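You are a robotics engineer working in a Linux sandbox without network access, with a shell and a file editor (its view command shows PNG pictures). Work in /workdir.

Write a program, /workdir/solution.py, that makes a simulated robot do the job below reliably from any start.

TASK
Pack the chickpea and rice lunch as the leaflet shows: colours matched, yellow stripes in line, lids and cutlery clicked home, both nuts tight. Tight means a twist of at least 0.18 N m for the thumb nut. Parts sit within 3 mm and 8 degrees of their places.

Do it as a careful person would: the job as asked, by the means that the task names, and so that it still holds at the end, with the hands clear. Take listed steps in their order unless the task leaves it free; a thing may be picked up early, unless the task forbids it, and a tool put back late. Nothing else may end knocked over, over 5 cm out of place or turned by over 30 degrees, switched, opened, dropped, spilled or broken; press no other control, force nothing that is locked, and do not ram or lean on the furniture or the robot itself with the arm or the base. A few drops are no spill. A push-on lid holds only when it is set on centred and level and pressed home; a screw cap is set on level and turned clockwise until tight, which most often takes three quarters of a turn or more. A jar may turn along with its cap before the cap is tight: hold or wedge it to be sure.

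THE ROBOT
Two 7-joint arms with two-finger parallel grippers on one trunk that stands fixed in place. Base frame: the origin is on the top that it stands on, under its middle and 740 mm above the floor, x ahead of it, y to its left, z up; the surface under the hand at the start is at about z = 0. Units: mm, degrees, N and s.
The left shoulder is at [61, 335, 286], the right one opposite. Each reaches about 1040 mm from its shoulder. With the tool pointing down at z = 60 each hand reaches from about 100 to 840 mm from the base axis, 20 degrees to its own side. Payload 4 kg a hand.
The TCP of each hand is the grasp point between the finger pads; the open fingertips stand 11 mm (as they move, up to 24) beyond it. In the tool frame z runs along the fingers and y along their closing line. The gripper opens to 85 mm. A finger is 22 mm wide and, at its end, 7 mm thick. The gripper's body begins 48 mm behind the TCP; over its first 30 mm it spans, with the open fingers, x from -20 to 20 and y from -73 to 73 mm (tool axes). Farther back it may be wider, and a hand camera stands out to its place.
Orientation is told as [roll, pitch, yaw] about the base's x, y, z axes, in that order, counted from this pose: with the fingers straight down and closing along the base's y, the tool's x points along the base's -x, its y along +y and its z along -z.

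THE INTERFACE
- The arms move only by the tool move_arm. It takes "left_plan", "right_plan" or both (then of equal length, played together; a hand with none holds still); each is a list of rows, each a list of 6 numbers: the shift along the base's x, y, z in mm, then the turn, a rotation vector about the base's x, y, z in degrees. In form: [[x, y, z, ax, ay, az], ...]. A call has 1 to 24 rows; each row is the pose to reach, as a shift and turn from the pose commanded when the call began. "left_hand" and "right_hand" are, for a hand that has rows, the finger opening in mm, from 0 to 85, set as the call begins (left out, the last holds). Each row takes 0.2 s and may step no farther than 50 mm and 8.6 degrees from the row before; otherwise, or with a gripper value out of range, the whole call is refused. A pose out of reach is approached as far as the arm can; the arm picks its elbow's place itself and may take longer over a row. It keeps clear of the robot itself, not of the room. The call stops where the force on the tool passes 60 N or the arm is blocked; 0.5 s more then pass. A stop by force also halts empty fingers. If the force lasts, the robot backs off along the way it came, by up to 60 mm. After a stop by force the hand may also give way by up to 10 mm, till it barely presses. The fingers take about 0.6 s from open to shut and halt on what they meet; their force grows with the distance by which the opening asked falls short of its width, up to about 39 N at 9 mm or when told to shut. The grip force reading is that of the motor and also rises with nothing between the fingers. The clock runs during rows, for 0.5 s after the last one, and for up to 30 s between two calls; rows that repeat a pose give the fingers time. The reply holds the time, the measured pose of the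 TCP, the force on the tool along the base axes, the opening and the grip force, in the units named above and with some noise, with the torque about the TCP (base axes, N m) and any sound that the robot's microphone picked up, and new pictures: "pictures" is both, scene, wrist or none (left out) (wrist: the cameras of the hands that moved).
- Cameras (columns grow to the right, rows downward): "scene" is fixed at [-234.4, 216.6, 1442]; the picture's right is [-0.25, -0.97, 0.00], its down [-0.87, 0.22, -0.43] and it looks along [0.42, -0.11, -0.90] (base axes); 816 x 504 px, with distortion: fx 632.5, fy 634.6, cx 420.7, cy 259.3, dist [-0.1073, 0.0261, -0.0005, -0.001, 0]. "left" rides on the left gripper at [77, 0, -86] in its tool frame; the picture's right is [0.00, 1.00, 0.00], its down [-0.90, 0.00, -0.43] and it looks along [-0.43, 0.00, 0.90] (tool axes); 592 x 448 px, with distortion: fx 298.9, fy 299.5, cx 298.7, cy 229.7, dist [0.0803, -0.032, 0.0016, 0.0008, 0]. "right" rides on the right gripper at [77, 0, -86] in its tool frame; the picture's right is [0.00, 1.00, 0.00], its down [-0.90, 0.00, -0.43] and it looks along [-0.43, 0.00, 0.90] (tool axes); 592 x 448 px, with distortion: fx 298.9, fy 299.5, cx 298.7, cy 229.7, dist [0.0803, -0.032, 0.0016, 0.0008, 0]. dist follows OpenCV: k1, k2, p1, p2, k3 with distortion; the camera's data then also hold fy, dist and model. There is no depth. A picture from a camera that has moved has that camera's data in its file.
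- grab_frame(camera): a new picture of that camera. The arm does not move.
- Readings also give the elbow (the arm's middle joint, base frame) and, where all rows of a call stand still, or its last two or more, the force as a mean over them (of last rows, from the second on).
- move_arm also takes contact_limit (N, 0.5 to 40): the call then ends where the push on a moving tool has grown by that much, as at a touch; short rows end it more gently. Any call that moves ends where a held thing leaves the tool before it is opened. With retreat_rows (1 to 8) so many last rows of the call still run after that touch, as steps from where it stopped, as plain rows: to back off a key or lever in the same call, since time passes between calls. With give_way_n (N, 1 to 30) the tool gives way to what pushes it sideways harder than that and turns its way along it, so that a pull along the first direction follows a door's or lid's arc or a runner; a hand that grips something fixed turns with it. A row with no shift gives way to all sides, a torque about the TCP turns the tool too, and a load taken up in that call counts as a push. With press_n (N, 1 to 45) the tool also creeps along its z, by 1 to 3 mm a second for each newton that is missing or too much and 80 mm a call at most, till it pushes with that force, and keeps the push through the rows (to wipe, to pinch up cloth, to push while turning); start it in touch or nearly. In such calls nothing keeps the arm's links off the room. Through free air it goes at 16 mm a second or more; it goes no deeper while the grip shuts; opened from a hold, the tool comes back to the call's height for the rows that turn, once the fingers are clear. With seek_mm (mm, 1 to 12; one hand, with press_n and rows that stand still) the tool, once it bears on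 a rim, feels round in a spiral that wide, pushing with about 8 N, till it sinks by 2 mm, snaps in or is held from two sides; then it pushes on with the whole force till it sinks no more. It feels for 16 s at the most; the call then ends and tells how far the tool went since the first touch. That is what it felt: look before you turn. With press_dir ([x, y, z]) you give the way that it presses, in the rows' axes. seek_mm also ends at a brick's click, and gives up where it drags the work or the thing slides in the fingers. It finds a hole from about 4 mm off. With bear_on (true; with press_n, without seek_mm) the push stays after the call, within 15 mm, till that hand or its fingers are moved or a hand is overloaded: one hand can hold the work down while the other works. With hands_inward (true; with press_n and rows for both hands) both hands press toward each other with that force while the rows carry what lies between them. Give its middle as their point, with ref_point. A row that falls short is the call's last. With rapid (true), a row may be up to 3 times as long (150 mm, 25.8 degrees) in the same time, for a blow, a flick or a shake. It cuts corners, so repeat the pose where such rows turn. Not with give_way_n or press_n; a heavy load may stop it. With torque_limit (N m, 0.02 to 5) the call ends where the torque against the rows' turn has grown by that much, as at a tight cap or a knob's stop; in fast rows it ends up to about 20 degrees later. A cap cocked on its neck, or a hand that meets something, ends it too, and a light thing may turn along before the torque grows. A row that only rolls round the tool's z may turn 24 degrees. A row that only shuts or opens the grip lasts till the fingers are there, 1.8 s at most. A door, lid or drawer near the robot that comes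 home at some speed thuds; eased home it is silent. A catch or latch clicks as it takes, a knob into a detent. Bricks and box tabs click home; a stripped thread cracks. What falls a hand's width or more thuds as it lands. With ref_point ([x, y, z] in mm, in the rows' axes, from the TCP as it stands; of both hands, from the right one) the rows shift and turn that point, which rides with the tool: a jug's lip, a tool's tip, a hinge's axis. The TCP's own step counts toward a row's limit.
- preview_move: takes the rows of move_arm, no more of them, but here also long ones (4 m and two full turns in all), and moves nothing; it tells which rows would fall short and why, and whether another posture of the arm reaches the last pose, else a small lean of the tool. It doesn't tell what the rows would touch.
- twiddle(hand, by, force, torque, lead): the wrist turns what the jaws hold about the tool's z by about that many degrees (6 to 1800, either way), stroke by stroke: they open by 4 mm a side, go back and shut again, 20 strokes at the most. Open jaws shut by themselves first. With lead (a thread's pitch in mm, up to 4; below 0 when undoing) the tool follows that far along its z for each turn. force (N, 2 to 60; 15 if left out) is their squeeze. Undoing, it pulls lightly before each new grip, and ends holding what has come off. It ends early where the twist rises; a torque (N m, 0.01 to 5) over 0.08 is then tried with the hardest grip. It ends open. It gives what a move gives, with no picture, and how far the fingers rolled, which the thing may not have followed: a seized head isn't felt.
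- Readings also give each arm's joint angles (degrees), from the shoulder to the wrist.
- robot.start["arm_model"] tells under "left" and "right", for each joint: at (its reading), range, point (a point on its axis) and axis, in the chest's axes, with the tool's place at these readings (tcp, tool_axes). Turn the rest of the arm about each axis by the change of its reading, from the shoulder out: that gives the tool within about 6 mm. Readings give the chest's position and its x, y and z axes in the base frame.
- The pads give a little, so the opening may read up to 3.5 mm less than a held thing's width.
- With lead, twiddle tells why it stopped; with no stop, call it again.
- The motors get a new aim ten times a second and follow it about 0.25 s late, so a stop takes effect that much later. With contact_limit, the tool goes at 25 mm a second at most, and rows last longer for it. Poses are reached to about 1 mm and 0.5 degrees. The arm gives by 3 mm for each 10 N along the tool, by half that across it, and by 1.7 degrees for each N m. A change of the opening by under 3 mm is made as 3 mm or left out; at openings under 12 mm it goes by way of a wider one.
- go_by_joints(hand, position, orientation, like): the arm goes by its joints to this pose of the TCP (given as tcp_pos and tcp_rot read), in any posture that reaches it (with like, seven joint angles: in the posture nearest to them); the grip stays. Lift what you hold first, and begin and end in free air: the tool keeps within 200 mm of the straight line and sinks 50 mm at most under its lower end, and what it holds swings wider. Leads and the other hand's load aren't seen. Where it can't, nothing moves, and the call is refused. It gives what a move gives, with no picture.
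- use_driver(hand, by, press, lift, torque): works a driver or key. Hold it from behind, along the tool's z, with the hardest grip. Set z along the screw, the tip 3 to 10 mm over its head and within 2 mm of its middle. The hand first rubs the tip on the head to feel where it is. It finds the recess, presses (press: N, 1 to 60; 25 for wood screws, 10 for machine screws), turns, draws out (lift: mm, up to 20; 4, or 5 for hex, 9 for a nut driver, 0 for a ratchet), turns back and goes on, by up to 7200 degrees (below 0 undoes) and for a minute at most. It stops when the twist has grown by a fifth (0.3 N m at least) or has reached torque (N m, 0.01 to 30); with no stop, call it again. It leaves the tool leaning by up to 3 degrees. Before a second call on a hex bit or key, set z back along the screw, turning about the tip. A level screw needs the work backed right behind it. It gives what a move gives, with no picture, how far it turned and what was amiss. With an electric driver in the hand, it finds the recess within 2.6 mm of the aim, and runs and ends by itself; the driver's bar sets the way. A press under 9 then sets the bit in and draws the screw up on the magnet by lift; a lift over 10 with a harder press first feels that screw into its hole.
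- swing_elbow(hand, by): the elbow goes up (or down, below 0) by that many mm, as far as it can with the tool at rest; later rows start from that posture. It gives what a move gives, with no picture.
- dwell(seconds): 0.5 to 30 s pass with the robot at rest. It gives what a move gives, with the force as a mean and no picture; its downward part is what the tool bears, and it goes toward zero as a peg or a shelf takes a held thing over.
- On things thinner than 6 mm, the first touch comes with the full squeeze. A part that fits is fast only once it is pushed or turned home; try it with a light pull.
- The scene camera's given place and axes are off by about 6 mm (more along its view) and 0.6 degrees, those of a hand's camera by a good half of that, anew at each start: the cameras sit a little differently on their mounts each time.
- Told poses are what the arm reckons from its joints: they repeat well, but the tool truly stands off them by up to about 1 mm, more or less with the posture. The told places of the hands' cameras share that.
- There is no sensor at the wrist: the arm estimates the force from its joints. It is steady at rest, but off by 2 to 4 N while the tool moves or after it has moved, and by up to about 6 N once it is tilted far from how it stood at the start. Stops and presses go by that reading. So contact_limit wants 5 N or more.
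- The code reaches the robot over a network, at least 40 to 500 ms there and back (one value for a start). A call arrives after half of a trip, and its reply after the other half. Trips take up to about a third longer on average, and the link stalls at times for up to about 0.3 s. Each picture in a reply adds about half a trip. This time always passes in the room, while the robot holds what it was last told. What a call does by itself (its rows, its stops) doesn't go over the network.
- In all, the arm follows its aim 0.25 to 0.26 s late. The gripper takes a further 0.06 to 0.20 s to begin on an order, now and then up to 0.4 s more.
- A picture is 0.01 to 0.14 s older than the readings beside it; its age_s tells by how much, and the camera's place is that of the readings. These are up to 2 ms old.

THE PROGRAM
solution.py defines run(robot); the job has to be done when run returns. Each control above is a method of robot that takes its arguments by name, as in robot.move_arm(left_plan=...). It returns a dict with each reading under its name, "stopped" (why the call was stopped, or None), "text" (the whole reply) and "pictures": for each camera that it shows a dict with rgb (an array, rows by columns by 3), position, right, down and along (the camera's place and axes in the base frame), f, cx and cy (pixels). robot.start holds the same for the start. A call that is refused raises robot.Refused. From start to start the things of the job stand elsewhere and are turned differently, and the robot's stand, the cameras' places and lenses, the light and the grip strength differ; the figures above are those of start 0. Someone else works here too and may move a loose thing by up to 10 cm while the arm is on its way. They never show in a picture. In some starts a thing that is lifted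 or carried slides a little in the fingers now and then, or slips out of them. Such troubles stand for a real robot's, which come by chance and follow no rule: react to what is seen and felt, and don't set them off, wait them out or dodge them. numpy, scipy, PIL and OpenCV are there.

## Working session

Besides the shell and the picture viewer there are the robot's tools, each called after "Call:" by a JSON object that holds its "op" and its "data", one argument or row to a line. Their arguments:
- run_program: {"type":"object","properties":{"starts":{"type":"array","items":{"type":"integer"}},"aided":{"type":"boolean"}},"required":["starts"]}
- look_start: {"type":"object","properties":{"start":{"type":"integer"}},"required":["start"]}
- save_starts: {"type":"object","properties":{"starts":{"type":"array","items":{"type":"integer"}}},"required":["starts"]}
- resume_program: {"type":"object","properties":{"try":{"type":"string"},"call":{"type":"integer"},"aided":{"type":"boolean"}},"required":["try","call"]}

Start 0 reads:
t: 0.0
left_tcp_pos: [439.7, 133.5, 266.4]
left_tcp_rot: [0.0, 0.0, 0.0]
left_force: [0.0, 0.0, 0.0]
left_moment: [0.0, 0.0, 0.0]
left_finger_gap: 85.3
left_grip_force: 0.1
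left_joint angles: [6.2, 21.1, -29.5, 91.2, 10.8, 70.5, 142.4]
left_elbow: [209.0, 320.0, 679.0]
right_tcp_pos: [486.0, -331.7, 259.4]
right_tcp_rot: [0.0, -0.1, 0.0]
right_force: [0.0, 0.0, 0.0]
right_moment: [0.0, 0.0, 0.0]
right_finger_gap: 85.3
right_grip_force: 0.1
right_joint angles: [42.7, 27.5, 64.8, 94.8, -25.8, 74.3, -153.2]
right_elbow: [213.0, -201.1, 656.0]
chest position: [-0.0, 0.1, 285.8]
chest axes: [[1.0, 0.0, 0.0], [0.0, 1.0, 0.0], [0.0, 0.0, 1.0]]
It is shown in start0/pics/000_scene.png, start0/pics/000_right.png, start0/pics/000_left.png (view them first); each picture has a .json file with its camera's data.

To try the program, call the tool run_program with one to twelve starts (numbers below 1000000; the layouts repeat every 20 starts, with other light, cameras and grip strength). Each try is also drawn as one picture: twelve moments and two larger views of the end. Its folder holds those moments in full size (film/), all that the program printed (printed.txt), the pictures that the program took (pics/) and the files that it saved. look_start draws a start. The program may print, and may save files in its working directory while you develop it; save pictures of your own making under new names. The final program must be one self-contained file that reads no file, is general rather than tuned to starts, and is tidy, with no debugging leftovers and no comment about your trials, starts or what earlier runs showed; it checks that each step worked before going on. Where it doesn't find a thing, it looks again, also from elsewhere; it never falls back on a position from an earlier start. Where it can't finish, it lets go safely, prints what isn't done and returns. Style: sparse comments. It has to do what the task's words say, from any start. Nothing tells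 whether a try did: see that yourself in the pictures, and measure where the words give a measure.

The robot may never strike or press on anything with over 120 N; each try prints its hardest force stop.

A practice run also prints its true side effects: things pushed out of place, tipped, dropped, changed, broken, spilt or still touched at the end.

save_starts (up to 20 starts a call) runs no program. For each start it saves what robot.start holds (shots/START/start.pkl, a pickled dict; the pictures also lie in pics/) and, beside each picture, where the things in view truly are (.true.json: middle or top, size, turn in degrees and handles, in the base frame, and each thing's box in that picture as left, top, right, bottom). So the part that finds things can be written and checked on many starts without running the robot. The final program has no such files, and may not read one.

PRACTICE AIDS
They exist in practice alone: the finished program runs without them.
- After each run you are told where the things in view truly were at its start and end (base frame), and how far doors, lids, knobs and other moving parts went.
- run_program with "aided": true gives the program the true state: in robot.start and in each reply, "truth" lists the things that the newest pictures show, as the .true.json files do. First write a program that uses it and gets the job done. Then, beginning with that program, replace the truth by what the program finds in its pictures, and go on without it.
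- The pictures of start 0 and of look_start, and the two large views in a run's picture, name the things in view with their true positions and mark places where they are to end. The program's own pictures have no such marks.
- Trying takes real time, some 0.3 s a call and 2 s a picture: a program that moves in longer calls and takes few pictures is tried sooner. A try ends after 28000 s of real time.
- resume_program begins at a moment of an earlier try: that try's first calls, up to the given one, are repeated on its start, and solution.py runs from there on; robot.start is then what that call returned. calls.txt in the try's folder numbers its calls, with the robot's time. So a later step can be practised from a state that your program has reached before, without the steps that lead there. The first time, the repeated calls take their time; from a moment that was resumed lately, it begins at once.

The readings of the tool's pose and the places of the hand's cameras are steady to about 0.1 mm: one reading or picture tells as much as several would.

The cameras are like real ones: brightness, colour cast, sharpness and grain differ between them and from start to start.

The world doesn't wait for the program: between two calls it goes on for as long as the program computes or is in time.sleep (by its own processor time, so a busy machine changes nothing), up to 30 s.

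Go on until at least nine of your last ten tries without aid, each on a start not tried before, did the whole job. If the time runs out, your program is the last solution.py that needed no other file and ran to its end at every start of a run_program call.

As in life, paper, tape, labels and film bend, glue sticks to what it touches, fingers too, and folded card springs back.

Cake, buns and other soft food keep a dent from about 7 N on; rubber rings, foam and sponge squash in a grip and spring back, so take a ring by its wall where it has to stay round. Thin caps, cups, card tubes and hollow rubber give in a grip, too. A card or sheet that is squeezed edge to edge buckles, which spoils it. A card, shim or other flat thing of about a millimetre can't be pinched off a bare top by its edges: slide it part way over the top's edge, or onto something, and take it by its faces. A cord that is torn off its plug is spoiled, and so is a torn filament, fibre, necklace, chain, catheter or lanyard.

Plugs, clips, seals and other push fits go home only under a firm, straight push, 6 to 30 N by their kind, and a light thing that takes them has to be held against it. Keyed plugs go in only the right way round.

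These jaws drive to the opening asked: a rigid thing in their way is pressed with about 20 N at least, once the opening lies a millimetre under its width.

```bash
cd /workdir; ls -laR . | head -50; cat start0/pics/*.json; nproc; free -g; python3 -c "import cv2, scipy, numpy; print(cv2.__version__, scipy.__version__, numpy.__version__)"; pip list 2>/dev/null
```

```text
.:
total 16
drwxr-xr-x  4 agent agent 4096 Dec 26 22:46 .
drwxr-xr-x 22 root  root  4096 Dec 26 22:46 ..
drwxr-xr-x  2 agent agent 4096 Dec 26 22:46 pics
drwxr-xr-x  3 agent agent 4096 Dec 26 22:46 start0

./pics:
total 8
drwxr-xr-x 2 agent agent 4096 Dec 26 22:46 .
drwxr-xr-x 4 agent agent 4096 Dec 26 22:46 ..

./start0:
total 12
drwxr-xr-x 3 agent agent 4096 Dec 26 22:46 .
drwxr-xr-x 4 agent agent 4096 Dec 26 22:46 ..
drwxr-xr-x 2 agent agent 4096 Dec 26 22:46 pics

./start0/pics:
total 1240
drwxr-xr-x 2 agent agent   4096 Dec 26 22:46 .
drwxr-xr-x 3 agent agent   4096 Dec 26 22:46 ..
-rw-r--r-- 1 agent agent    271 Jan  1  1970 000_left.json
-rw-r--r-- 1 agent agent 380561 Jan  1  1970 000_left.png
-rw-r--r-- 1 agent agent    269 Jan  1  1970 000_right.json
-rw-r--r-- 1 agent agent 313510 Jan  1  1970 000_right.png
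-rw-r--r-- 1 agent agent    276 Jan  1  1970 000_scene.json
-rw-r--r-- 1 agent agent 550635 Jan  1  1970 000_scene.png
{"position": [363.2, 134.0, 352.2], "right": [-0.0003, 1.0, -0.0003], "down": [0.9022, 0.0004, 0.4313], "along": [0.4313, -0.0002, -0.9022], "f": 298.9, "cx": 298.7, "cy": 229.7, "fy": 299.5, "dist": [0.0803, -0.032, 0.0016, 0.0008, 0], "model": "radial", "age_s": 0.023}{"position": [410.1, -331.4, 345.9], "right": [-0.0013, 1.0, 0.0006], "down": [0.9016, 0.001, 0.4327], "along": [0.4327, 0.0011, -0.9016], "f": 298.9, "cx": 298.7, "cy": 229.7, "fy": 299.5, "dist": [0.0803, -0.032, 0.0016, 0.0008, 0], "model": "radial", "age_s": 0.022}{"position": [-234.4, 216.6, 1442.0], "right": [-0.249, -0.9685, 0.0], "down": [-0.8738, 0.2247, -0.4312], "along": [0.4176, -0.1074, -0.9023], "f": 632.5, "cx": 420.7, "cy": 259.3, "fy": 634.6, "dist": [-0.1073, 0.0261, -0.0005, -0.001, 0], "model": "radial", "age_s": 0.065}2
               total        used        free      shared  buff/cache   available
Mem:               3           0           3           0           0           3
Swap:              0           0           0
4.12.0 1.16.1 2.3.5
```

View /workdir/start0/pics/000_scene.png

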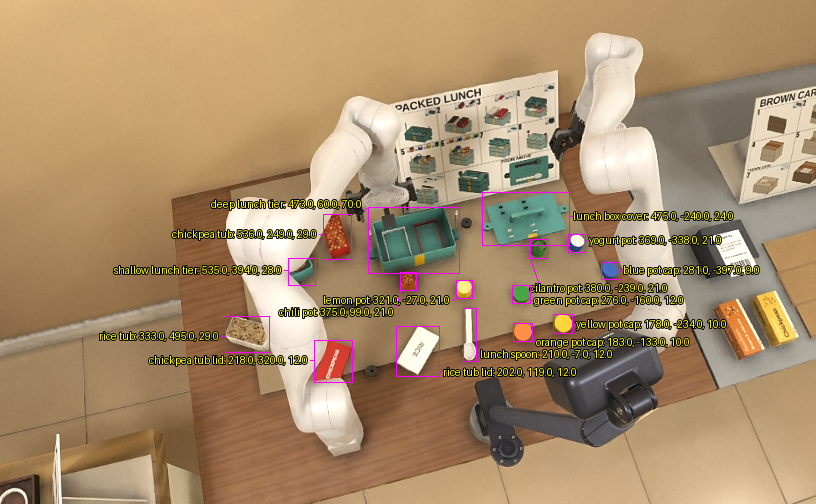

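View /workdir/start0/pics/000_right.png

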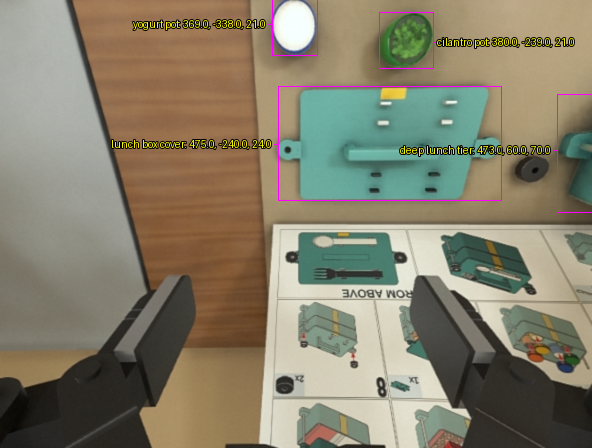

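View /workdir/start0/pics/000_left.png

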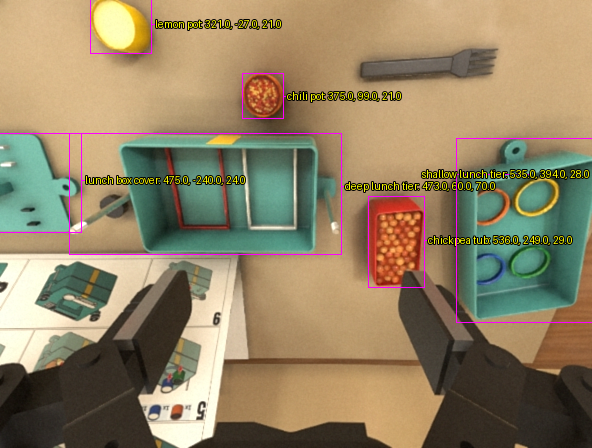

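Call:
{"op": "save_starts", "data": {
  "starts": [0,1,2,3,4,5,6,7,8,9,10,11,12,13,14,15,16,17,18,19]
}}

```text
shots/0: start.pkl, pics/000_scene.true.json, pics/000_right.true.json, pics/000_left.true.json
shots/1: start.pkl, pics/000_scene.true.json, pics/000_right.true.json, pics/000_left.true.json
shots/2: start.pkl, pics/000_scene.true.json, pics/000_right.true.json, pics/000_left.true.json
shots/3: start.pkl, pics/000_scene.true.json, pics/000_right.true.json, pics/000_left.true.json
shots/4: start.pkl, pics/000_scene.true.json, pics/000_right.true.json, pics/000_left.true.json
shots/5: start.pkl, pics/000_scene.true.json, pics/000_right.true.json, pics/000_left.true.json
shots/6: start.pkl, pics/000_scene.true.json, pics/000_right.true.json, pics/000_left.true.json
shots/7: start.pkl, pics/000_scene.true.json, pics/000_right.true.json, pics/000_left.true.json
shots/8: start.pkl, pics/000_scene.true.json, pics/000_right.true.json, pics/000_left.true.json
shots/9: start.pkl, pics/000_scene.true.json, pics/000_right.true.json, pics/000_left.true.json
shots/10: start.pkl, pics/000_scene.true.json, pics/000_right.true.json, pics/000_left.true.json
shots/11: start.pkl, pics/000_scene.true.json, pics/000_right.true.json, pics/000_left.true.json
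shots/12: start.pkl, pics/000_scene.true.json, pics/000_right.true.json, pics/000_left.true.json
shots/13: start.pkl, pics/000_scene.true.json, pics/000_right.true.json, pics/000_left.true.json
shots/14: start.pkl, pics/000_scene.true.json, pics/000_right.true.json, pics/000_left.true.json
shots/15: start.pkl, pics/000_scene.true.json, pics/000_right.true.json, pics/000_left.true.json
shots/16: start.pkl, pics/000_scene.true.json, pics/000_right.true.json, pics/000_left.true.json
shots/17: start.pkl, pics/000_scene.true.json, pics/000_right.true.json, pics/000_left.true.json
shots/18: start.pkl, pics/000_scene.true.json, pics/000_right.true.json, pics/000_left.true.json
shots/19: start.pkl, pics/000_scene.true.json, pics/000_right.true.json, pics/000_left.true.json
```

```bash
cd /workdir; ls shots/0 shots/0/pics; cat shots/0/pics/000_scene.true.json; echo; cat shots/0/pics/000_left.true.json; echo; python3 -c "
import pickle
d=pickle.load(open('shots/0/start.pkl','rb'))
for k,v in d.items():
    if k=='pictures':
        for c,p in v.items(): print(c,{a:(b if a!='rgb' else b.shape) for a,b in p.items()})
    else: print(k,repr(v))
"
```

```text
shots/0:
pics
start.pkl

shots/0/pics:
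000_left.json
000_left.png
000_left.true.json
000_right.json
000_right.png
000_right.true.json
000_scene.json
000_scene.png
000_scene.true.json
{"time_s": 0.0, "things": [{"name": "deep lunch tier", "centre": [473.0, 60.0, 70.0], "size": [236.0, 116.0, 128.0], "yaw": -90.0, "tilt": 0, "foot_top_z": [6.0, 134.0], "box": [368, 207, 459, 273]}, {"name": "rice tub", "centre": [333.0, 495.0, 29.0], "size": [52.0, 98.0, 46.0], "yaw": -30.0, "tilt": 0, "foot_top_z": [6.0, 52.0], "box": [225, 316, 269, 352]}, {"name": "chickpea tub", "centre": [536.0, 249.0, 29.0], "size": [52.0, 98.0, 46.0], "yaw": 96.0, "tilt": 0, "foot_top_z": [6.0, 52.0], "box": [323, 214, 351, 259]}, {"name": "shallow lunch tier", "centre": [535.0, 394.0, 28.0], "size": [234.0, 116.0, 44.0], "yaw": -166.0, "tilt": 0, "foot_top_z": [6.0, 50.0], "box": [288, 258, 315, 285]}, {"name": "cilantro pot", "centre": [380.0, -239.0, 21.0], "size": [38.0, 38.0, 30.0], "yaw": 98.0, "tilt": 0, "foot_top_z": [6.0, 36.0], "box": [530, 239, 547, 258]}, {"name": "lemon pot", "centre": [321.0, -27.0, 21.0], "size": [38.0, 38.0, 30.0], "yaw": 116.0, "tilt": 0, "foot_top_z": [6.0, 36.0], "box": [456, 280, 472, 298]}, {"name": "yogurt pot", "centre": [369.0, -338.0, 21.0], "size": [38.0, 38.0, 30.0], "yaw": -103.0, "tilt": 0, "foot_top_z": [6.0, 36.0], "box": [568, 234, 585, 252]}, {"name": "chili pot", "centre": [375.0, 99.0, 21.0], "size": [38.0, 38.0, 30.0], "yaw": 12.0, "tilt": 0, "foot_top_z": [6.0, 36.0], "box": [400, 272, 416, 290]}, {"name": "lunch box cover", "centre": [475.0, -240.0, 24.0], "size": [234.0, 116.0, 36.0], "yaw": -90.0, "tilt": 0, "foot_top_z": [6.0, 42.0], "box": [482, 192, 569, 245]}, {"name": "rice tub lid", "centre": [202.0, 119.0, 12.0], "size": [57.0, 103.0, 12.0], "yaw": 46.0, "tilt": 0, "foot_top_z":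 [6.0, 18.0], "box": [396, 326, 439, 376]}, {"name": "chickpea tub lid", "centre": [218.0, 320.0, 12.0], "size": [57.0, 103.0, 12.0], "yaw": -121.0, "tilt": 0, "foot_top_z": [6.0, 18.0], "box": [314, 340, 352, 382]}, {"name": "green pot cap", "centre": [276.0, -160.0, 12.0], "size": [44.0, 44.0, 12.0], "yaw": 37.0, "tilt": 0, "foot_top_z": [6.0, 18.0], "box": [512, 285, 530, 303]}, {"name": "yellow pot cap", "centre": [178.0, -234.0, 10.0], "size": [44.0, 44.0, 12.0], "yaw": 119.0, "tilt": 11, "foot_top_z": [-2.0, 21.0], "box": [553, 314, 572, 333]}, {"name": "blue pot cap", "centre": [281.0, -397.0, 9.0], "size": [44.0, 44.0, 12.0], "yaw": 151.0, "tilt": 9, "foot_top_z": [-1.0, 19.0], "box": [601, 262, 619, 279]}, {"name": "orange pot cap", "centre": [183.0, -133.0, 10.0], "size": [44.0, 44.0, 12.0], "yaw": -23.0, "tilt": 13, "foot_top_z": [-2.0, 22.0], "box": [513, 323, 532, 341]}, {"name": "lunch spoon", "centre": [210.0, -7.0, 12.0], "size": [130.0, 29.0, 11.0], "yaw": 165.0, "tilt": 0, "foot_top_z": [6.0, 17.0], "box": [463, 308, 476, 361]}]}
{"time_s": 0.0, "things": [{"name": "deep lunch tier", "centre": [473.0, 60.0, 70.0], "size": [236.0, 116.0, 128.0], "yaw": -90.0, "tilt": 0, "foot_top_z": [6.0, 134.0], "box": [69, 133, 341, 254]}, {"name": "rice tub", "centre": [333.0, 495.0, 29.0], "size": [52.0, 98.0, 46.0], "yaw": -30.0, "tilt": 0, "foot_top_z": [6.0, 52.0]}, {"name": "chickpea tub", "centre": [536.0, 249.0, 29.0], "size": [52.0, 98.0, 46.0], "yaw": 96.0, "tilt": 0, "foot_top_z": [6.0, 52.0], "box": [368, 196, 424, 287]}, {"name": "shallow lunch tier", "centre": [535.0, 394.0, 28.0], "size": [234.0, 116.0, 44.0], "yaw": -166.0, "tilt": 0, "foot_top_z": [6.0, 50.0], "box": [456, 138, 602, 322]}, {"name": "cilantro pot", "centre": [380.0, -239.0, 21.0], "size":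 [38.0, 38.0, 30.0], "yaw": 98.0, "tilt": 0, "foot_top_z": [6.0, 36.0]}, {"name": "lemon pot", "centre": [321.0, -27.0, 21.0], "size": [38.0, 38.0, 30.0], "yaw": 116.0, "tilt": 0, "foot_top_z": [6.0, 36.0], "box": [90, -3, 151, 53]}, {"name": "yogurt pot", "centre": [369.0, -338.0, 21.0], "size": [38.0, 38.0, 30.0], "yaw": -103.0, "tilt": 0, "foot_top_z": [6.0, 36.0]}, {"name": "chili pot", "centre": [375.0, 99.0, 21.0], "size": [38.0, 38.0, 30.0], "yaw": 12.0, "tilt": 0, "foot_top_z": [6.0, 36.0], "box": [242, 73, 283, 118]}, {"name": "lunch box cover", "centre": [475.0, -240.0, 24.0], "size": [234.0, 116.0, 36.0], "yaw": -90.0, "tilt": 0, "foot_top_z": [6.0, 42.0], "box": [-8, 133, 81, 232]}, {"name": "rice tub lid", "centre": [202.0, 119.0, 12.0], "size": [57.0, 103.0, 12.0], "yaw": 46.0, "tilt": 0, "foot_top_z": [6.0, 18.0]}, {"name": "chickpea tub lid", "centre": [218.0, 320.0, 12.0], "size": [57.0, 103.0, 12.0], "yaw": -121.0, "tilt": 0, "foot_top_z": [6.0, 18.0]}, {"name": "green pot cap", "centre": [276.0, -160.0, 12.0], "size": [44.0, 44.0, 12.0], "yaw": 37.0, "tilt": 0, "foot_top_z": [6.0, 18.0]}, {"name": "yellow pot cap", "centre": [178.0, -234.0, 10.0], "size": [44.0, 44.0, 12.0], "yaw": 119.0, "tilt": 11, "foot_top_z": [-2.0, 21.0]}, {"name": "blue pot cap", "centre": [281.0, -397.0, 9.0], "size": [44.0, 44.0, 12.0], "yaw": 151.0, "tilt": 9, "foot_top_z": [-1.0, 19.0]}, {"name": "orange pot cap", "centre": [183.0, -133.0, 10.0], "size": [44.0, 44.0, 12.0], "yaw": -23.0, "tilt": 13, "foot_top_z": [-2.0, 22.0]}, {"name": "lunch spoon", "centre": [210.0, -7.0, 12.0], "size": [130.0, 29.0, 11.0], "yaw": 165.0, "tilt": 0, "foot_top_z": [6.0, 17.0]}]}
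stopped None
text 't: 0.0\nleft_tcp_pos: [439.7, 133.5, 266.4]\nleft_tcp_rot: [0.0, 0.0, 0.0]\nleft_force: [0.0, 0.0, 0.0]\nleft_moment: [0.0, 0.0, 0.0]\nleft_finger_gap: 85.3\nleft_grip_force: 0.1\nleft_joint angles: [6.2, 21.1, -29.5, 91.2, 10.8, 70.5, 142.4]\nleft_elbow: [209.0, 320.0, 679.0]\nright_tcp_pos: [486.0, -331.7, 259.4]\nright_tcp_rot: [0.0, -0.1, 0.0]\nright_force: [0.0, 0.0, 0.0]\nright_moment: [0.0, 0.0, 0.0]\nright_finger_gap: 85.3\nright_grip_force: 0.1\nright_joint angles: [42.7, 27.5, 64.8, 94.8, -25.8, 74.3, -153.2]\nright_elbow: [213.0, -201.1, 656.0]\nchest position: [-0.0, 0.1, 285.8]\nchest axes: [[1.0, 0.0, 0.0], [0.0, 1.0, 0.0], [0.0, 0.0, 1.0]]'
t 0.0
left_tcp_pos [439.7, 133.5, 266.4]
left_tcp_rot [0.0, 0.0, 0.0]
left_force [0.0, 0.0, 0.0]
left_moment [0.0, 0.0, 0.0]
left_finger_gap 85.3
left_grip_force 0.1
left_joint angles [6.2, 21.1, -29.5, 91.2, 10.8, 70.5, 142.4]
left_elbow [209.0, 320.0, 679.0]
right_tcp_pos [486.0, -331.7, 259.4]
right_tcp_rot [0.0, -0.1, 0.0]
right_force [0.0, 0.0, 0.0]
right_moment [0.0, 0.0, 0.0]
right_finger_gap 85.3
right_grip_force 0.1
right_joint angles [42.7, 27.5, 64.8, 94.8, -25.8, 74.3, -153.2]
right_elbow [213.0, -201.1, 656.0]
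chest position [-0.0, 0.1, 285.8]
chest axes [[1.0, 0.0, 0.0], [0.0, 1.0, 0.0], [0.0, 0.0, 1.0]]
scene {'position': array([-234.4,  216.6, 1442. ]), 'right': array([-0.249 , -0.9685,  0.    ]), 'down': array([-0.8738,  0.2247, -0.4312]), 'along': array([ 0.4176, -0.1074, -0.9023]), 'f': 632.5, 'cx': 420.7, 'cy': 259.3, 'fy': 634.6, 'dist': array([-0.1073,  0.0261, -0.0005, -0.001 ,  0.    ]), 'model': 'radial', 'age_s': 0.065, 'rgb': (504, 816, 3)}
right {'position': array([ 410.1, -331.4,  345.9]), 'right': array([-1.3e-03,  1.0e+00,  6.0e-04]), 'down': array([0.9016, 0.001 , 0.4327]), 'along': array([ 0.4327,  0.0011, -0.9016]), 'f': 298.9, 'cx': 298.7, 'cy': 229.7, 'fy': 299.5, 'dist': array([ 0.0803, -0.032 ,  0.0016,  0.0008,  0.    ]), 'model': 'radial', 'age_s': 0.022, 'rgb': (448, 592, 3)}
left {'position': array([363.2, 134. , 352.2]), 'right': array([-3.e-04,  1.e+00, -3.e-04]), 'down': array([9.022e-01, 4.000e-04, 4.313e-01]), 'along': array([ 4.313e-01, -2.000e-04, -9.022e-01]), 'f': 298.9, 'cx': 298.7, 'cy': 229.7, 'fy': 299.5, 'dist': array([ 0.0803, -0.032 ,  0.0016,  0.0008,  0.    ]), 'model': 'radial', 'age_s': 0.023, 'rgb': (448, 592, 3)}
arm_model {'left': {'at': [6.17, 21.14, -29.48, 91.17, 10.82, 70.52, 142.4], 'range': [[-175.0, 175.0], [-126.0, 126.0], [-175.0, 175.0], [2.0, 145.0], [-175.0, 175.0], [-117.0, 117.0], [-175.0, 175.0]], 'point': [[60.0, 330.0, -128.3], [60.6, 335.3, 0.0], [136.7, 333.5, 196.3], [208.6, 320.2, 393.6], [360.8, 195.0, 325.4], [439.8, 133.8, 290.1], [439.7, 133.6, 122.6]], 'axis': [[0.0, 0.0, -1.0], [0.1075, 0.9942, 0.0], [0.3586, -0.0388, 0.9327], [0.55, 0.8161, -0.1775], [0.7468, -0.5757, -0.3329], [0.6104, 0.7921, -0.0004], [0.0002, -0.0007, -1.0]], 'slides': [False, False, False, False, False, False, False], 'tcp': [439.8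, 133.5, -19.4], 'tool_axes': [[-1.0, 0.0003, -0.0002], [0.0003, 1.0, -0.0007], [0.0002, -0.0007, -1.0]]}, 'right': {'at': [42.68, 27.53, 64.78, 94.76, -25.78, 74.25, -153.21], 'range': [[-175.0, 175.0], [-126.0, 126.0], [-175.0, 175.0], [2.0, 145.0], [-175.0, 175.0], [-117.0, 117.0], [-175.0, 175.0]], 'point': [[60.0, -330.0, -128.3], [63.6, -334.0, 0.0], [139.5, -272.7, 186.6], [212.9, -201.3, 370.5], [394.0, -286.2, 311.5], [485.1, -331.9, 283.0], [485.5, -331.8, 115.5]], 'axis': [[0.0, 0.0, 1.0], [-0.678, 0.7351, 0.0], [-0.3398, -0.3134, -0.8867], [0.3008, 0.8571, -0.4182], [-0.8598, 0.4334, 0.2699], [0.4503, 0.8929, 0.0007], [-0.0017, 0.0001, 1.0]], 'slides': [False, False, False, False, False, False, False], 'tcp': [485.8, -331.8, -26.5], 'tool_axes': [[-1.0, -0.0005, -0.0017], [-0.0005, 1.0, -0.0001], [0.0017, -0.0001, -1.0]]}}
```

```bash
cd /workdir; mkdir -p v; cat > mont.py <<'E'
import sys,cv2,numpy as np
def mont(files,out,cols,scale=1.0,crop=None):
    ims=[cv2.imread(f) for f in files]
    if crop: ims=[i[crop[1]:crop[3],crop[0]:crop[2]] for i in ims]
    ims=[cv2.resize(i,None,fx=scale,fy=scale,interpolation=cv2.INTER_CUBIC if scale>1 else cv2.INTER_AREA) for i in ims]
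    h=max(i.shape[0] for i in ims);w=max(i.shape[1] for i in ims)
    rows=(len(ims)+cols-1)//cols
    M=np.zeros((rows*h,cols*w,3),np.uint8)
    for k,i in enumerate(ims):
        M[k//cols*h:k//cols*h+i.shape[0],k%cols*w:k%cols*w+i.shape[1]]=i
    cv2.imwrite(out,M)
if __name__=='__main__':
    mont(sys.argv[4:],sys.argv[1],int(sys.argv[2]),float(sys.argv[3]))
E
python3 mont.py v/a.png 2 1 shots/{1,2,3,4,5,6}/pics/000_scene.png
python3 - <<'E'
import json,collections
T=collections.defaultdict(dict)
for s in range(20):
    for c in ['scene','left','right']:
        for t in json.load(open(f'/workdir/shots/{s}/pics/000_{c}.true.json'))['things']:
            T[t['name']][s]=t
for n in T:
    print(n, {tuple(t['size']) for t in T[n].values()})
    print('   ',' '.join(f"{s}:({t['centre'][0]:.0f},{t['centre'][1]:.0f},{t['centre'][2]:.0f};{t['yaw']:.0f}{'' if not t['tilt'] else ' T'+str(t['tilt'])})" for s,t in T[n].items()))
E
```

```text
deep lunch tier {(236.0, 116.0, 128.0)}
    0:(473,60,70;-90) 1:(473,160,70;-90) 2:(473,160,70;-90) 3:(473,160,70;-90) 4:(464,151,70;-89) 5:(473,160,70;-90) 6:(415,217,70;-90) 7:(473,160,70;-90) 8:(475,191,70;-90) 9:(473,160,70;-90) 10:(472,160,70;89) 11:(423,110,70;-90) 12:(473,160,70;-90) 13:(473,160,70;-90) 14:(473,160,70;-90) 15:(473,60,70;-90) 16:(473,110,70;-90) 17:(463,182,70;-88) 18:(473,160,70;-90) 19:(468,100,70;-90)
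rice tub {(52.0, 98.0, 46.0)}
    0:(333,495,29;-30) 1:(305,622,27;156 T4) 2:(342,559,29;-124) 3:(277,572,29;-121) 4:(300,574,29;36) 5:(238,605,28;106 T8) 6:(227,659,29;19 T6) 7:(281,596,29;-89) 9:(328,626,27;136 T4) 10:(253,676,27;117 T5) 11:(201,534,29;-22) 12:(253,623,27;75 T6) 13:(328,602,29;53 T7) 14:(236,559,29;-35) 15:(355,444,29;-164) 16:(401,562,28;40 T5) 17:(267,606,29;-4) 18:(240,617,27;60 T6) 19:(341,503,29;-136)
chickpea tub {(52.0, 98.0, 46.0)}
    0:(536,249,29;96) 1:(237,468,29;-83) 2:(195,458,29;15) 3:(181,373,28;54 T6) 4:(351,459,29;86) 5:(267,495,29;57) 6:(249,518,29;-88) 7:(311,430,29;175) 8:(334,471,29;-35) 9:(182,305,28;51 T6) 10:(200,470,29;-113) 11:(255,410,29;-88) 12:(172,220,27;8 T7) 13:(305,460,29;-88) 14:(305,460,29;-88) 15:(186,138,29;-170 T11) 16:(184,411,28;153 T7) 17:(287,477,29;-86) 18:(305,460,29;-88) 19:(172,501,28;-162 T8)
shallow lunch tier {(234.0, 116.0, 44.0)}
    0:(535,394,28;-166) 1:(549,442,28;-6) 2:(499,439,28;-99) 3:(556,509,28;171) 4:(497,420,28;-101) 5:(500,428,28;-178) 6:(463,485,28;19) 7:(533,461,28;-67) 8:(515,526,28;-100) 9:(520,456,28;167) 10:(544,392,28;19) 11:(444,365,28;98) 12:(521,399,28;3) 13:(547,458,28;7) 14:(495,427,28;-55) 15:(475,360,28;-90) 16:(501,362,28;-42) 17:(463,520,28;90) 18:(522,476,28;-38) 19:(540,391,28;46)
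cilantro pot {(38.0, 38.0, 30.0)}
    0:(380,-239,21;98) 1:(260,-62,21;-76) 2:(359,-62,21;23) 3:(226,-156,21;-174) 4:(344,-186,21;10) 5:(404,-17,21;102) 6:(152,-253,15;-8) 7:(335,-120,21;-15) 8:(352,-137,21;4) 9:(323,-178,21;-177) 10:(177,79,19;30 T12) 11:(235,-309,21;8) 12:(384,-171,21;178) 13:(281,34,21;36) 14:(184,-125,20;49 T19) 15:(373,-270,21;8) 16:(350,-233,21;-15) 17:(358,-200,21;16) 18:(194,35,21;165) 19:(192,-48,21;-46)
lemon pot {(38.0, 38.0, 30.0)}
    0:(321,-27,21;116) 1:(284,270,21;123) 2:(367,141,21;82) 3:(383,187,21;0) 4:(389,-39,21;-71) 5:(262,159,21;-7) 6:(147,2,21;77) 7:(403,-302,15;153) 8:(419,28,21;-150) 9:(377,0,21;160) 10:(336,40,21;-74) 11:(247,-206,21;122) 12:(363,-229,21;-60) 13:(343,-148,21;-58) 14:(207,104,21;-1) 15:(292,-390,19;-171 T13) 16:(375,-3,21;-70) 17:(239,102,21;-30) 18:(380,53,21;-174) 19:(261,-196,21;137)
yogurt pot {(38.0, 38.0, 30.0)}
    0:(369,-338,21;-103) 1:(177,-68,19;-69 T12) 2:(278,-135,21;153) 3:(344,-267,21;-176) 4:(335,-103,21;116) 5:(178,-240,19;178 T13) 6:(288,-73,21;-11) 7:(335,-266,21;3) 8:(361,-202,21;138) 9:(343,-253,21;-26) 10:(342,-235,20;-136 T16) 11:(313,-246,21;-30) 12:(297,-296,18;81 T10) 13:(173,-190,18;-143 T11) 14:(255,-204,21;137) 15:(368,-370,21;-150) 16:(193,-169,21;-84) 17:(414,-304,15;140) 18:(210,-305,15;-145) 19:(181,-170,20;1 T17)
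chili pot {(38.0, 38.0, 30.0)}
    0:(375,99,21;12) 1:(276,-171,21;41) 2:(275,-293,18;86 T11) 3:(182,175,19;-3 T16) 4:(192,-18,21;-4) 5:(177,221,19;-137 T12) 6:(280,-15,21;-90) 7:(201,74,21;148) 8:(219,-298,15;-124) 9:(178,-158,19;138 T13) 10:(262,-254,15;-107) 11:(129,46,19;96 T14) 12:(373,71,21;7) 13:(375,-69,21;-136) 14:(474,-71,21;41) 15:(194,-394,18;97 T11) 16:(369,156,21;-109) 17:(178,-55,19;79 T15) 18:(175,-71,18;-108 T12) 19:(344,-286,21;130)
lunch box cover {(234.0, 116.0, 36.0)}
    0:(475,-240,24;-90) 1:(473,-154,24;-90) 2:(475,-140,24;-90) 3:(475,-140,24;-90) 4:(466,-212,24;-97) 5:(451,-195,24;-81) 6:(414,-83,24;-90) 7:(475,-140,24;-90) 8:(480,-174,24;-97) 9:(475,-140,24;-90) 10:(475,-90,24;-90) 11:(425,-190,24;-90) 12:(481,-178,24;89) 13:(475,-140,24;-90) 14:(446,-247,24;75) 15:(475,-240,24;-90) 16:(475,-190,24;-90) 17:(473,-118,24;-88) 18:(475,-140,24;-90) 19:(473,-200,24;-90)
rice tub lid {(57.0, 103.0, 12.0)}
    0:(202,119,12;46) 1:(197,85,12;-87) 2:(187,354,12;90 T6) 3:(305,285,12;-92) 4:(187,306,12;-35) 5:(305,285,12;-92) 6:(248,343,12;-92) 7:(345,316,12;-102) 8:(179,201,10;7 T7) 9:(305,285,12;-92) 10:(305,335,12;-92) 11:(294,229,12;75) 12:(278,499,12;-88) 13:(179,227,11;-87 T5) 14:(187,249,11;-13 T8) 15:(338,176,12;-70) 16:(305,235,12;-92) 17:(292,302,12;-90) 18:(325,289,12;70) 19:(304,187,12;168)
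chickpea tub lid {(57.0, 103.0, 12.0)}
    0:(218,320,12;-121) 1:(305,373,12;-92) 2:(242,268,12;-106) 3:(305,373,12;-92) 4:(327,327,12;-129) 5:(305,373,12;-92) 6:(248,431,12;-92) 7:(179,392,11;100 T5) 8:(181,447,11;-84 T5) 9:(252,482,12;-102) 10:(350,433,12;-179) 11:(255,323,12;-92) 12:(266,392,12;-4) 13:(305,373,12;-92) 14:(305,373,12;-92) 15:(305,273,12;-92) 16:(305,323,12;-92) 17:(290,390,12;-90) 18:(179,337,11;64 T5) 19:(179,184,11;3 T10)
green pot cap {(44.0, 44.0, 12.0)}
    0:(276,-160,12;37) 1:(364,156,12;-91) 2:(178,-198,10;-149 T11) 3:(249,29,12;-173) 4:(182,-171,11;-45 T15) 5:(308,-58,12;168) 6:(216,-13,12;-125) 7:(311,-21,12;-149) 8:(193,-2,12;12) 10:(344,-104,12;-83) 11:(143,-302,12;1) 12:(198,15,12;-59) 13:(192,-64,12;47) 14:(187,-262,10;-81 T12) 15:(193,-76,12;-87) 16:(370,85,12;-153) 17:(255,21,12;-88) 18:(257,30,12;-99) 19:(180,-394,6;94)
yellow pot cap {(44.0, 44.0, 12.0)}
    0:(178,-234,10;119 T11) 1:(207,-135,12;165) 2:(337,-249,12;-25) 3:(184,-272,9;-82 T10) 4:(276,-302,10;75 T11) 5:(331,-287,10;-8 T12) 6:(137,-158,12;69) 7:(197,-250,12;-104) 8:(194,99,12;-120) 9:(240,-254,12;104) 10:(187,-191,11;132 T15) 11:(177,-216,12;111) 12:(188,-298,9;-16 T8) 13:(463,-304,6;-7) 14:(194,-7,12;-160) 15:(175,-260,9;5 T10) 16:(238,-337,10;58 T12) 17:(271,-243,12;25) 18:(295,-296,9;168 T9) 19:(270,-276,12;55)
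blue pot cap {(44.0, 44.0, 12.0)}
    0:(281,-397,9;151 T9) 1:(194,16,12;-173) 2:(198,-275,10;153 T11) 3:(318,-81,12;118) 4:(254,-86,12;-89) 5:(225,-87,12;31) 6:(141,212,12;166) 7:(174,-59,9;52 T10) 8:(348,-25,12;-62) 10:(382,-22,12;180) 11:(275,137,12;110) 12:(205,-73,12;-142) 13:(313,-297,9;-103 T9) 14:(381,-18,12;-120) 15:(268,-160,12;-125) 16:(187,103,11;-59 T16) 17:(251,-139,12;-1) 18:(181,152,10;-130 T12) 19:(293,-70,12;115)
orange pot cap {(44.0, 44.0, 12.0)}
    0:(183,-133,10;-23 T13) 1:(339,-244,12;34) 2:(264,-11,12;9) 3:(187,-80,11;74 T15) 4:(180,54,11;70 T15) 5:(243,-302,6;-166) 6:(256,92,12;22) 7:(278,-184,12;75) 8:(261,-3,12;-9) 9:(330,-66,12;-169) 10:(225,-100,12;-179) 11:(137,-132,11;-14 T15) 12:(176,-164,9;-51 T10) 13:(231,-267,12;-21) 14:(301,-293,9;133 T10) 15:(186,-183,11;109 T14) 16:(260,-201,12;-90) 17:(323,-51,12;-113) 18:(370,-192,12;80) 19:(331,-203,12;95)
lunch spoon {(130.0, 29.0, 11.0)}
    0:(210,-7,12;165) 1:(208,178,12;7) 2:(220,183,12;-168) 3:(259,163,12;90) 4:(213,155,12;-31) 5:(186,21,11;-38 T6) 6:(196,199,12;-90) 7:(255,141,12;-90) 8:(257,172,12;-90) 9:(253,108,12;78) 10:(221,196,12;35) 11:(133,196,10;-102 T15) 12:(211,100,12;5) 13:(182,58,9;-93 T42) 14:(255,246,12;-91) 15:(319,20,12;173) 16:(309,-102,12;-124) 17:(189,188,12;-144) 18:(255,141,12;-90) 19:(210,52,12;19)
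lunch fork {(131.0, 24.0, 11.0)}
    8:(357,140,12;-72) 9:(315,141,12;-90)
thumb nut {(27.0, 27.0, 15.0)}
    9:(566,312,14;158)
```

View /workdir/v/a.png

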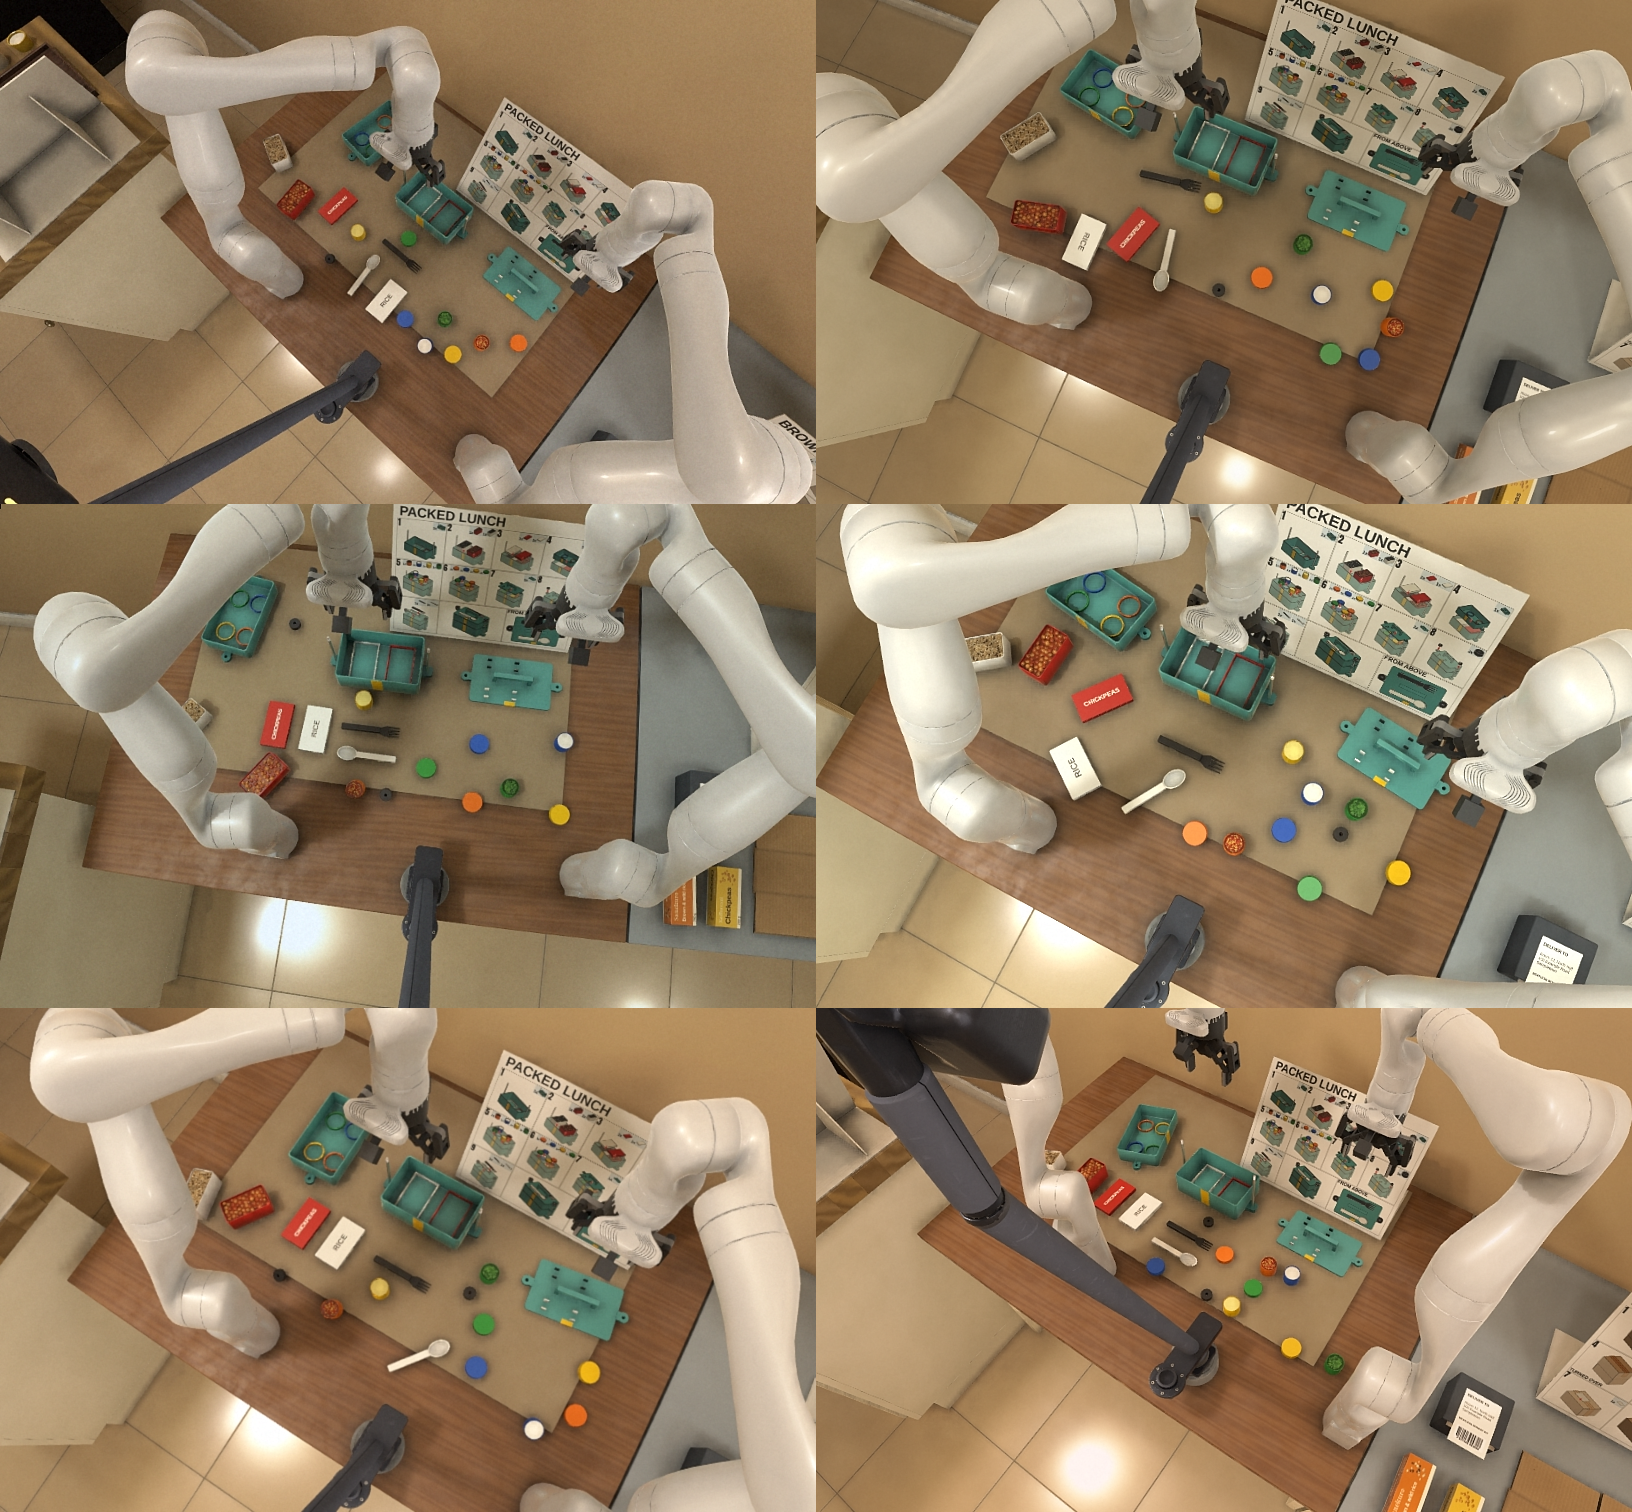

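```bash
cd /workdir; cat > base.py <<'E'
import numpy as np, cv2, pickle, json
from scipy.spatial.transform import Rotation as Rot
R0=np.diag([-1.,1,-1])
def rpy2R(r): return Rot.from_euler('xyz',r,degrees=True).as_matrix()@R0
def R2rpy(R): return Rot.from_matrix(R@R0.T).as_euler('xyz',degrees=True)
class Bot:
    def __init__(s,robot):
        s.r=robot; s.last=robot.start; s.n=0
    def pose(s,h):
        return np.array(s.last[h+'_tcp_pos']),rpy2R(s.last[h+'_tcp_rot'])
    def move(s,h,p,rpy=None,grip=None,step=45,rstep=8,pic=None,verbose=True,**kw):
        p0,Ra=s.pose(h)
        R=Ra if rpy is None else (rpy2R(rpy) if np.ndim(rpy)==1 else rpy)
        d=np.array(p,float)-p0
        rv=Rot.from_matrix(R@Ra.T).as_rotvec(degrees=True)
        n=int(max(1,np.ceil(np.linalg.norm(d)/step),np.ceil(np.linalg.norm(rv)/rstep)))
        done=0
        while done<n:
            m=min(24,n-done)
            rows=[list(np.r_[d,rv]*(i+1)/n) for i in range(m)]
            done+=m
            a={h+'_plan':rows}
            if grip is not None: a[h+'_hand']=grip
            if pic and done==n: a['pictures']=pic
            s.last=s.r.move_arm(**a,**kw)
            if s.last['stopped']: break
        if verbose: print(h,np.round(p,1),'->',s.last[h+'_tcp_pos'],s.last[h+'_tcp_rot'],s.last[h+'_force'],s.last[h+'_finger_gap'],s.last[h+'_joint angles'],s.last['stopped'])
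        return s.last
    def shot(s,c,name=None):
        r=s.r.grab_frame(camera=c)
        return r
E
cat > ex1.py <<'E'
def run(robot):
    b=Bot(robot)
    print(json.dumps(robot.start.get('truth'),default=str)[:6000])
    for y in (-60,-180,-300):
      for z,x in ((250,470),(150,480)):
        b.move('right',[x,y,z],[0,-35,0],pic='wrist')
    print(b.last['text'])
    print(b.last.keys())
    b.move('right',[470,-240,200],[0,0,0])
    b.move('right',[500,-240,110],[0,0,0],pic='wrist')
    b.move('right',[450,-240,90],[0,-20,0],pic='wrist')
    b.move('right',[400,-180,150],[0,0,0],pic='wrist')
    b.move('right',[300,-200,150],[0,0,0],pic='wrist')
    b.move('right',[280,-160,60],[0,0,0],pic='wrist')
    b.move('right',[380,-239,90],[0,0,0],pic='wrist')
    b.move('right',[300,-300,250],[0,0,0],pic='wrist')
    b.move('left',[480,60,200],[0,0,0],pic='wrist')
    b.move('left',[480,60,200],[0,20,0],pic='wrist')
    b.move('left',[535,394,200],[0,0,0])
    b.move('left',[535,394,140],[0,0,0],pic='wrist')
    b.move('left',[535,249,120],[0,0,0],pic='wrist')
    b.move('left',[330,250,120],[0,0,0],pic='wrist')
    b.move('left',[220,320,120],[0,0,0],pic='wrist')
    b.move('left',[220,120,120],[0,0,0],pic='both')
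E
cat base.py ex1.py > solution.py
```

```text
(no output)
```

Call:
{"op": "run_program", "data": {
  "starts": [0],
  "aided": true
}}

```text
start 0: the program ran to its end; ended at 47 s after 22 calls; force stops 0; side effects: none; picture: runs/002_start0/film.png
truly, at the start (base frame, mm): deep lunch tier middle [473.0, 60.0, 70.0], turned -90.0 degrees; rice tub middle [333.0, 495.0, 29.0], turned -30.0 degrees; chickpea tub middle [536.0, 249.0, 29.0], turned 96.0 degrees; shallow lunch tier middle [535.0, 394.0, 28.0], turned -166.0 degrees; cilantro pot middle [380.0, -239.0, 21.0], turned 98.0 degrees; lemon pot middle [321.0, -27.0, 21.0], turned 116.0 degrees; yogurt pot middle [369.0, -338.0, 21.0], turned -103.0 degrees; chili pot middle [375.0, 99.0, 21.0], turned 12.0 degrees; lunch box cover middle [475.0, -240.0, 24.0], turned -90.0 degrees; rice tub lid middle [202.0, 119.0, 12.0], turned 46.0 degrees; chickpea tub lid middle [218.0, 320.0, 12.0], turned -121.0 degrees; green pot cap middle [276.0, -160.0, 12.0], turned 37.0 degrees; yellow pot cap middle [178.0, -234.0, 10.0], turned 119.0 degrees; blue pot cap middle [281.0, -397.0, 9.0], turned 151.0 degrees; orange pot cap middle [183.0, -133.0, 10.0], turned -23.0 degrees; lunch spoon middle [210.0, -7.0, 12.0], turned 165.0 degrees
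truly, at the end (base frame, mm): deep lunch tier middle [473.0, 60.0, 70.0], turned -90.0 degrees; rice tub middle [333.0, 495.0, 29.0], turned -30.0 degrees; chickpea tub middle [536.0, 249.0, 29.0], turned 96.0 degrees; shallow lunch tier middle [535.0, 394.0, 28.0], turned -166.0 degrees; cilantro pot middle [380.0, -239.0, 21.0], turned 98.0 degrees; lemon pot middle [321.0, -27.0, 21.0], turned 116.0 degrees; yogurt pot middle [369.0, -338.0, 21.0], turned -103.0 degrees; chili pot middle [375.0, 99.0, 21.0], turned 12.0 degrees; lunch box cover middle [475.0, -240.0, 24.0], turned -90.0 degrees; rice tub lid middle [202.0, 119.0, 12.0], turned 46.0 degrees; chickpea tub lid middle [218.0, 320.0, 12.0], turned -121.0 degrees; green pot cap middle [276.0, -160.0, 12.0], turned 37.0 degrees; yellow pot cap middle [178.0, -234.0, 10.0], turned 119.0 degrees; blue pot cap middle [281.0, -397.0, 9.0], turned 151.0 degrees; orange pot cap middle [183.0, -133.0, 10.0], turned -23.0 degrees; lunch spoon middle [210.0, -7.0, 12.0], turned 165.0 degrees
rip_force', 'left_joint angles', 'left_elbow', 'right_tcp_pos', 'right_tcp_rot', 'right_force', 'right_moment', 'right_finger_gap', 'right_grip_force', 'right_joint angles', 'right_elbow', "right joints allow a turn about the tool's z of", 'chest position', 'chest axes', 'truth', 'pictures'])
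right [ 470 -240  200] -> [470.6, -239.6, 200.3] [-0.2, -0.1, 0.1] [-0.5, -0.2, -0.7] 85.3 [60.2, 39.9, 78.5, 102.4, -40.9, 73.1, -150.8] None
right [ 500 -240  110] -> [499.3, -240.3, 109.5] [0.0, 0.1, 0.1] [0.5, -0.3, -0.7] 85.3 [52.0, 49.0, 68.6, 103.9, -50.8, 64.9, -145.2] None
right [ 450 -240   90] -> [450.1, -239.2, 90.4] [0.1, -20.2, -0.1] [0.1, -1.4, 0.6] 85.3 [62.3, 36.7, 63.4, 133.9, -81.7, 29.1, -115.6] None
right [ 400 -180  150] -> [400.4, -179.9, 149.5] [-0.2, -0.1, -0.1] [-0.6, -0.5, -1.6] 85.3 [75.0, 41.5, 80.3, 115.7, -46.0, 64.7, -154.1] None
right [ 300 -200  150] -> [299.3, -200.3, 150.1] [0.4, 0.0, -0.1] [0.0, 1.6, -1.5] 85.3 [92.6, 33.8, 93.1, 132.3, -41.5, 57.7, -153.7] None
right [ 280 -160   60] -> [280.8, -159.9, 60.3] [-0.2, 0.3, -0.1] [0.3, 0.6, -0.9] 85.3 [86.5, 44.3, 73.4, 137.6, -63.0, 48.6, -146.6] None
right [ 380 -239   90] -> [380.1, -239.4, 89.8] [0.4, -0.2, 0.0] [0.3, 0.1, -1.6] 85.3 [64.6, 43.5, 74.6, 127.0, -55.2, 54.5, -135.6] None
right [ 300 -300  250] -> [299.5, -299.4, 250.0] [-0.2, -0.3, 0.1] [-0.8, -0.2, -2.0] 85.3 [95.9, 28.5, 121.5, 124.3, -25.2, 72.9, -143.3] None
left [480  60 200] -> [479.8, 59.8, 199.7] [0.0, 0.1, 0.0] [-0.8, 2.0, -0.2] 85.3 [16.0, 34.0, -27.5, 84.1, 16.4, 66.0, 133.8] None
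left [480  60 200] -> [481.0, 59.9, 200.9] [-0.1, 19.9, -0.1] [0.9, -0.7, 0.6] 85.3 [13.7, 47.4, -29.4, 63.1, 9.1, 89.9, 141.1] None
left [535 394 200] -> [534.1, 393.5, 199.1] [0.2, 0.1, 0.1] [-0.9, 1.5, -0.7] 85.3 [-29.7, 33.2, -35.3, 88.4, 20.6, 65.0, 169.9] None
left [535 394 140] -> [535.2, 394.1, 140.5] [0.0, -0.1, 0.1] [-1.5, 1.5, 0.2] 85.3 [-30.7, 38.5, -36.9, 93.3, 26.4, 57.2, 165.1] None
left [535 249 120] -> [535.3, 251.0, 120.2] [0.0, -0.2, 0.2] [0.0, -1.6, 0.8] 85.3 [-12.7, 40.2, -35.6, 94.2, 27.6, 54.5, 147.0] None
left [330 250 120] -> [330.4, 248.8, 119.5] [-0.2, 0.2, -0.3] [-1.5, 1.7, 1.0] 85.3 [-16.4, 20.3, -40.5, 130.4, 22.1, 36.1, 139.8] None
left [220 320 120] -> [245.6, 303.6, 120.4] [-0.2, 0.2, -0.3] [-0.9, -0.3, -0.9] 85.3 [-41.7, 10.4, -54.5, 144.8, 16.4, 30.3, 153.7] None
left [220 120 120] -> [220.0, 120.8, 120.0] [0.1, -0.3, 0.4] [0.5, -0.8, -1.2] 85.3 [14.0, 19.7, -47.6, 133.5, 25.9, 35.7, 98.2] None
```

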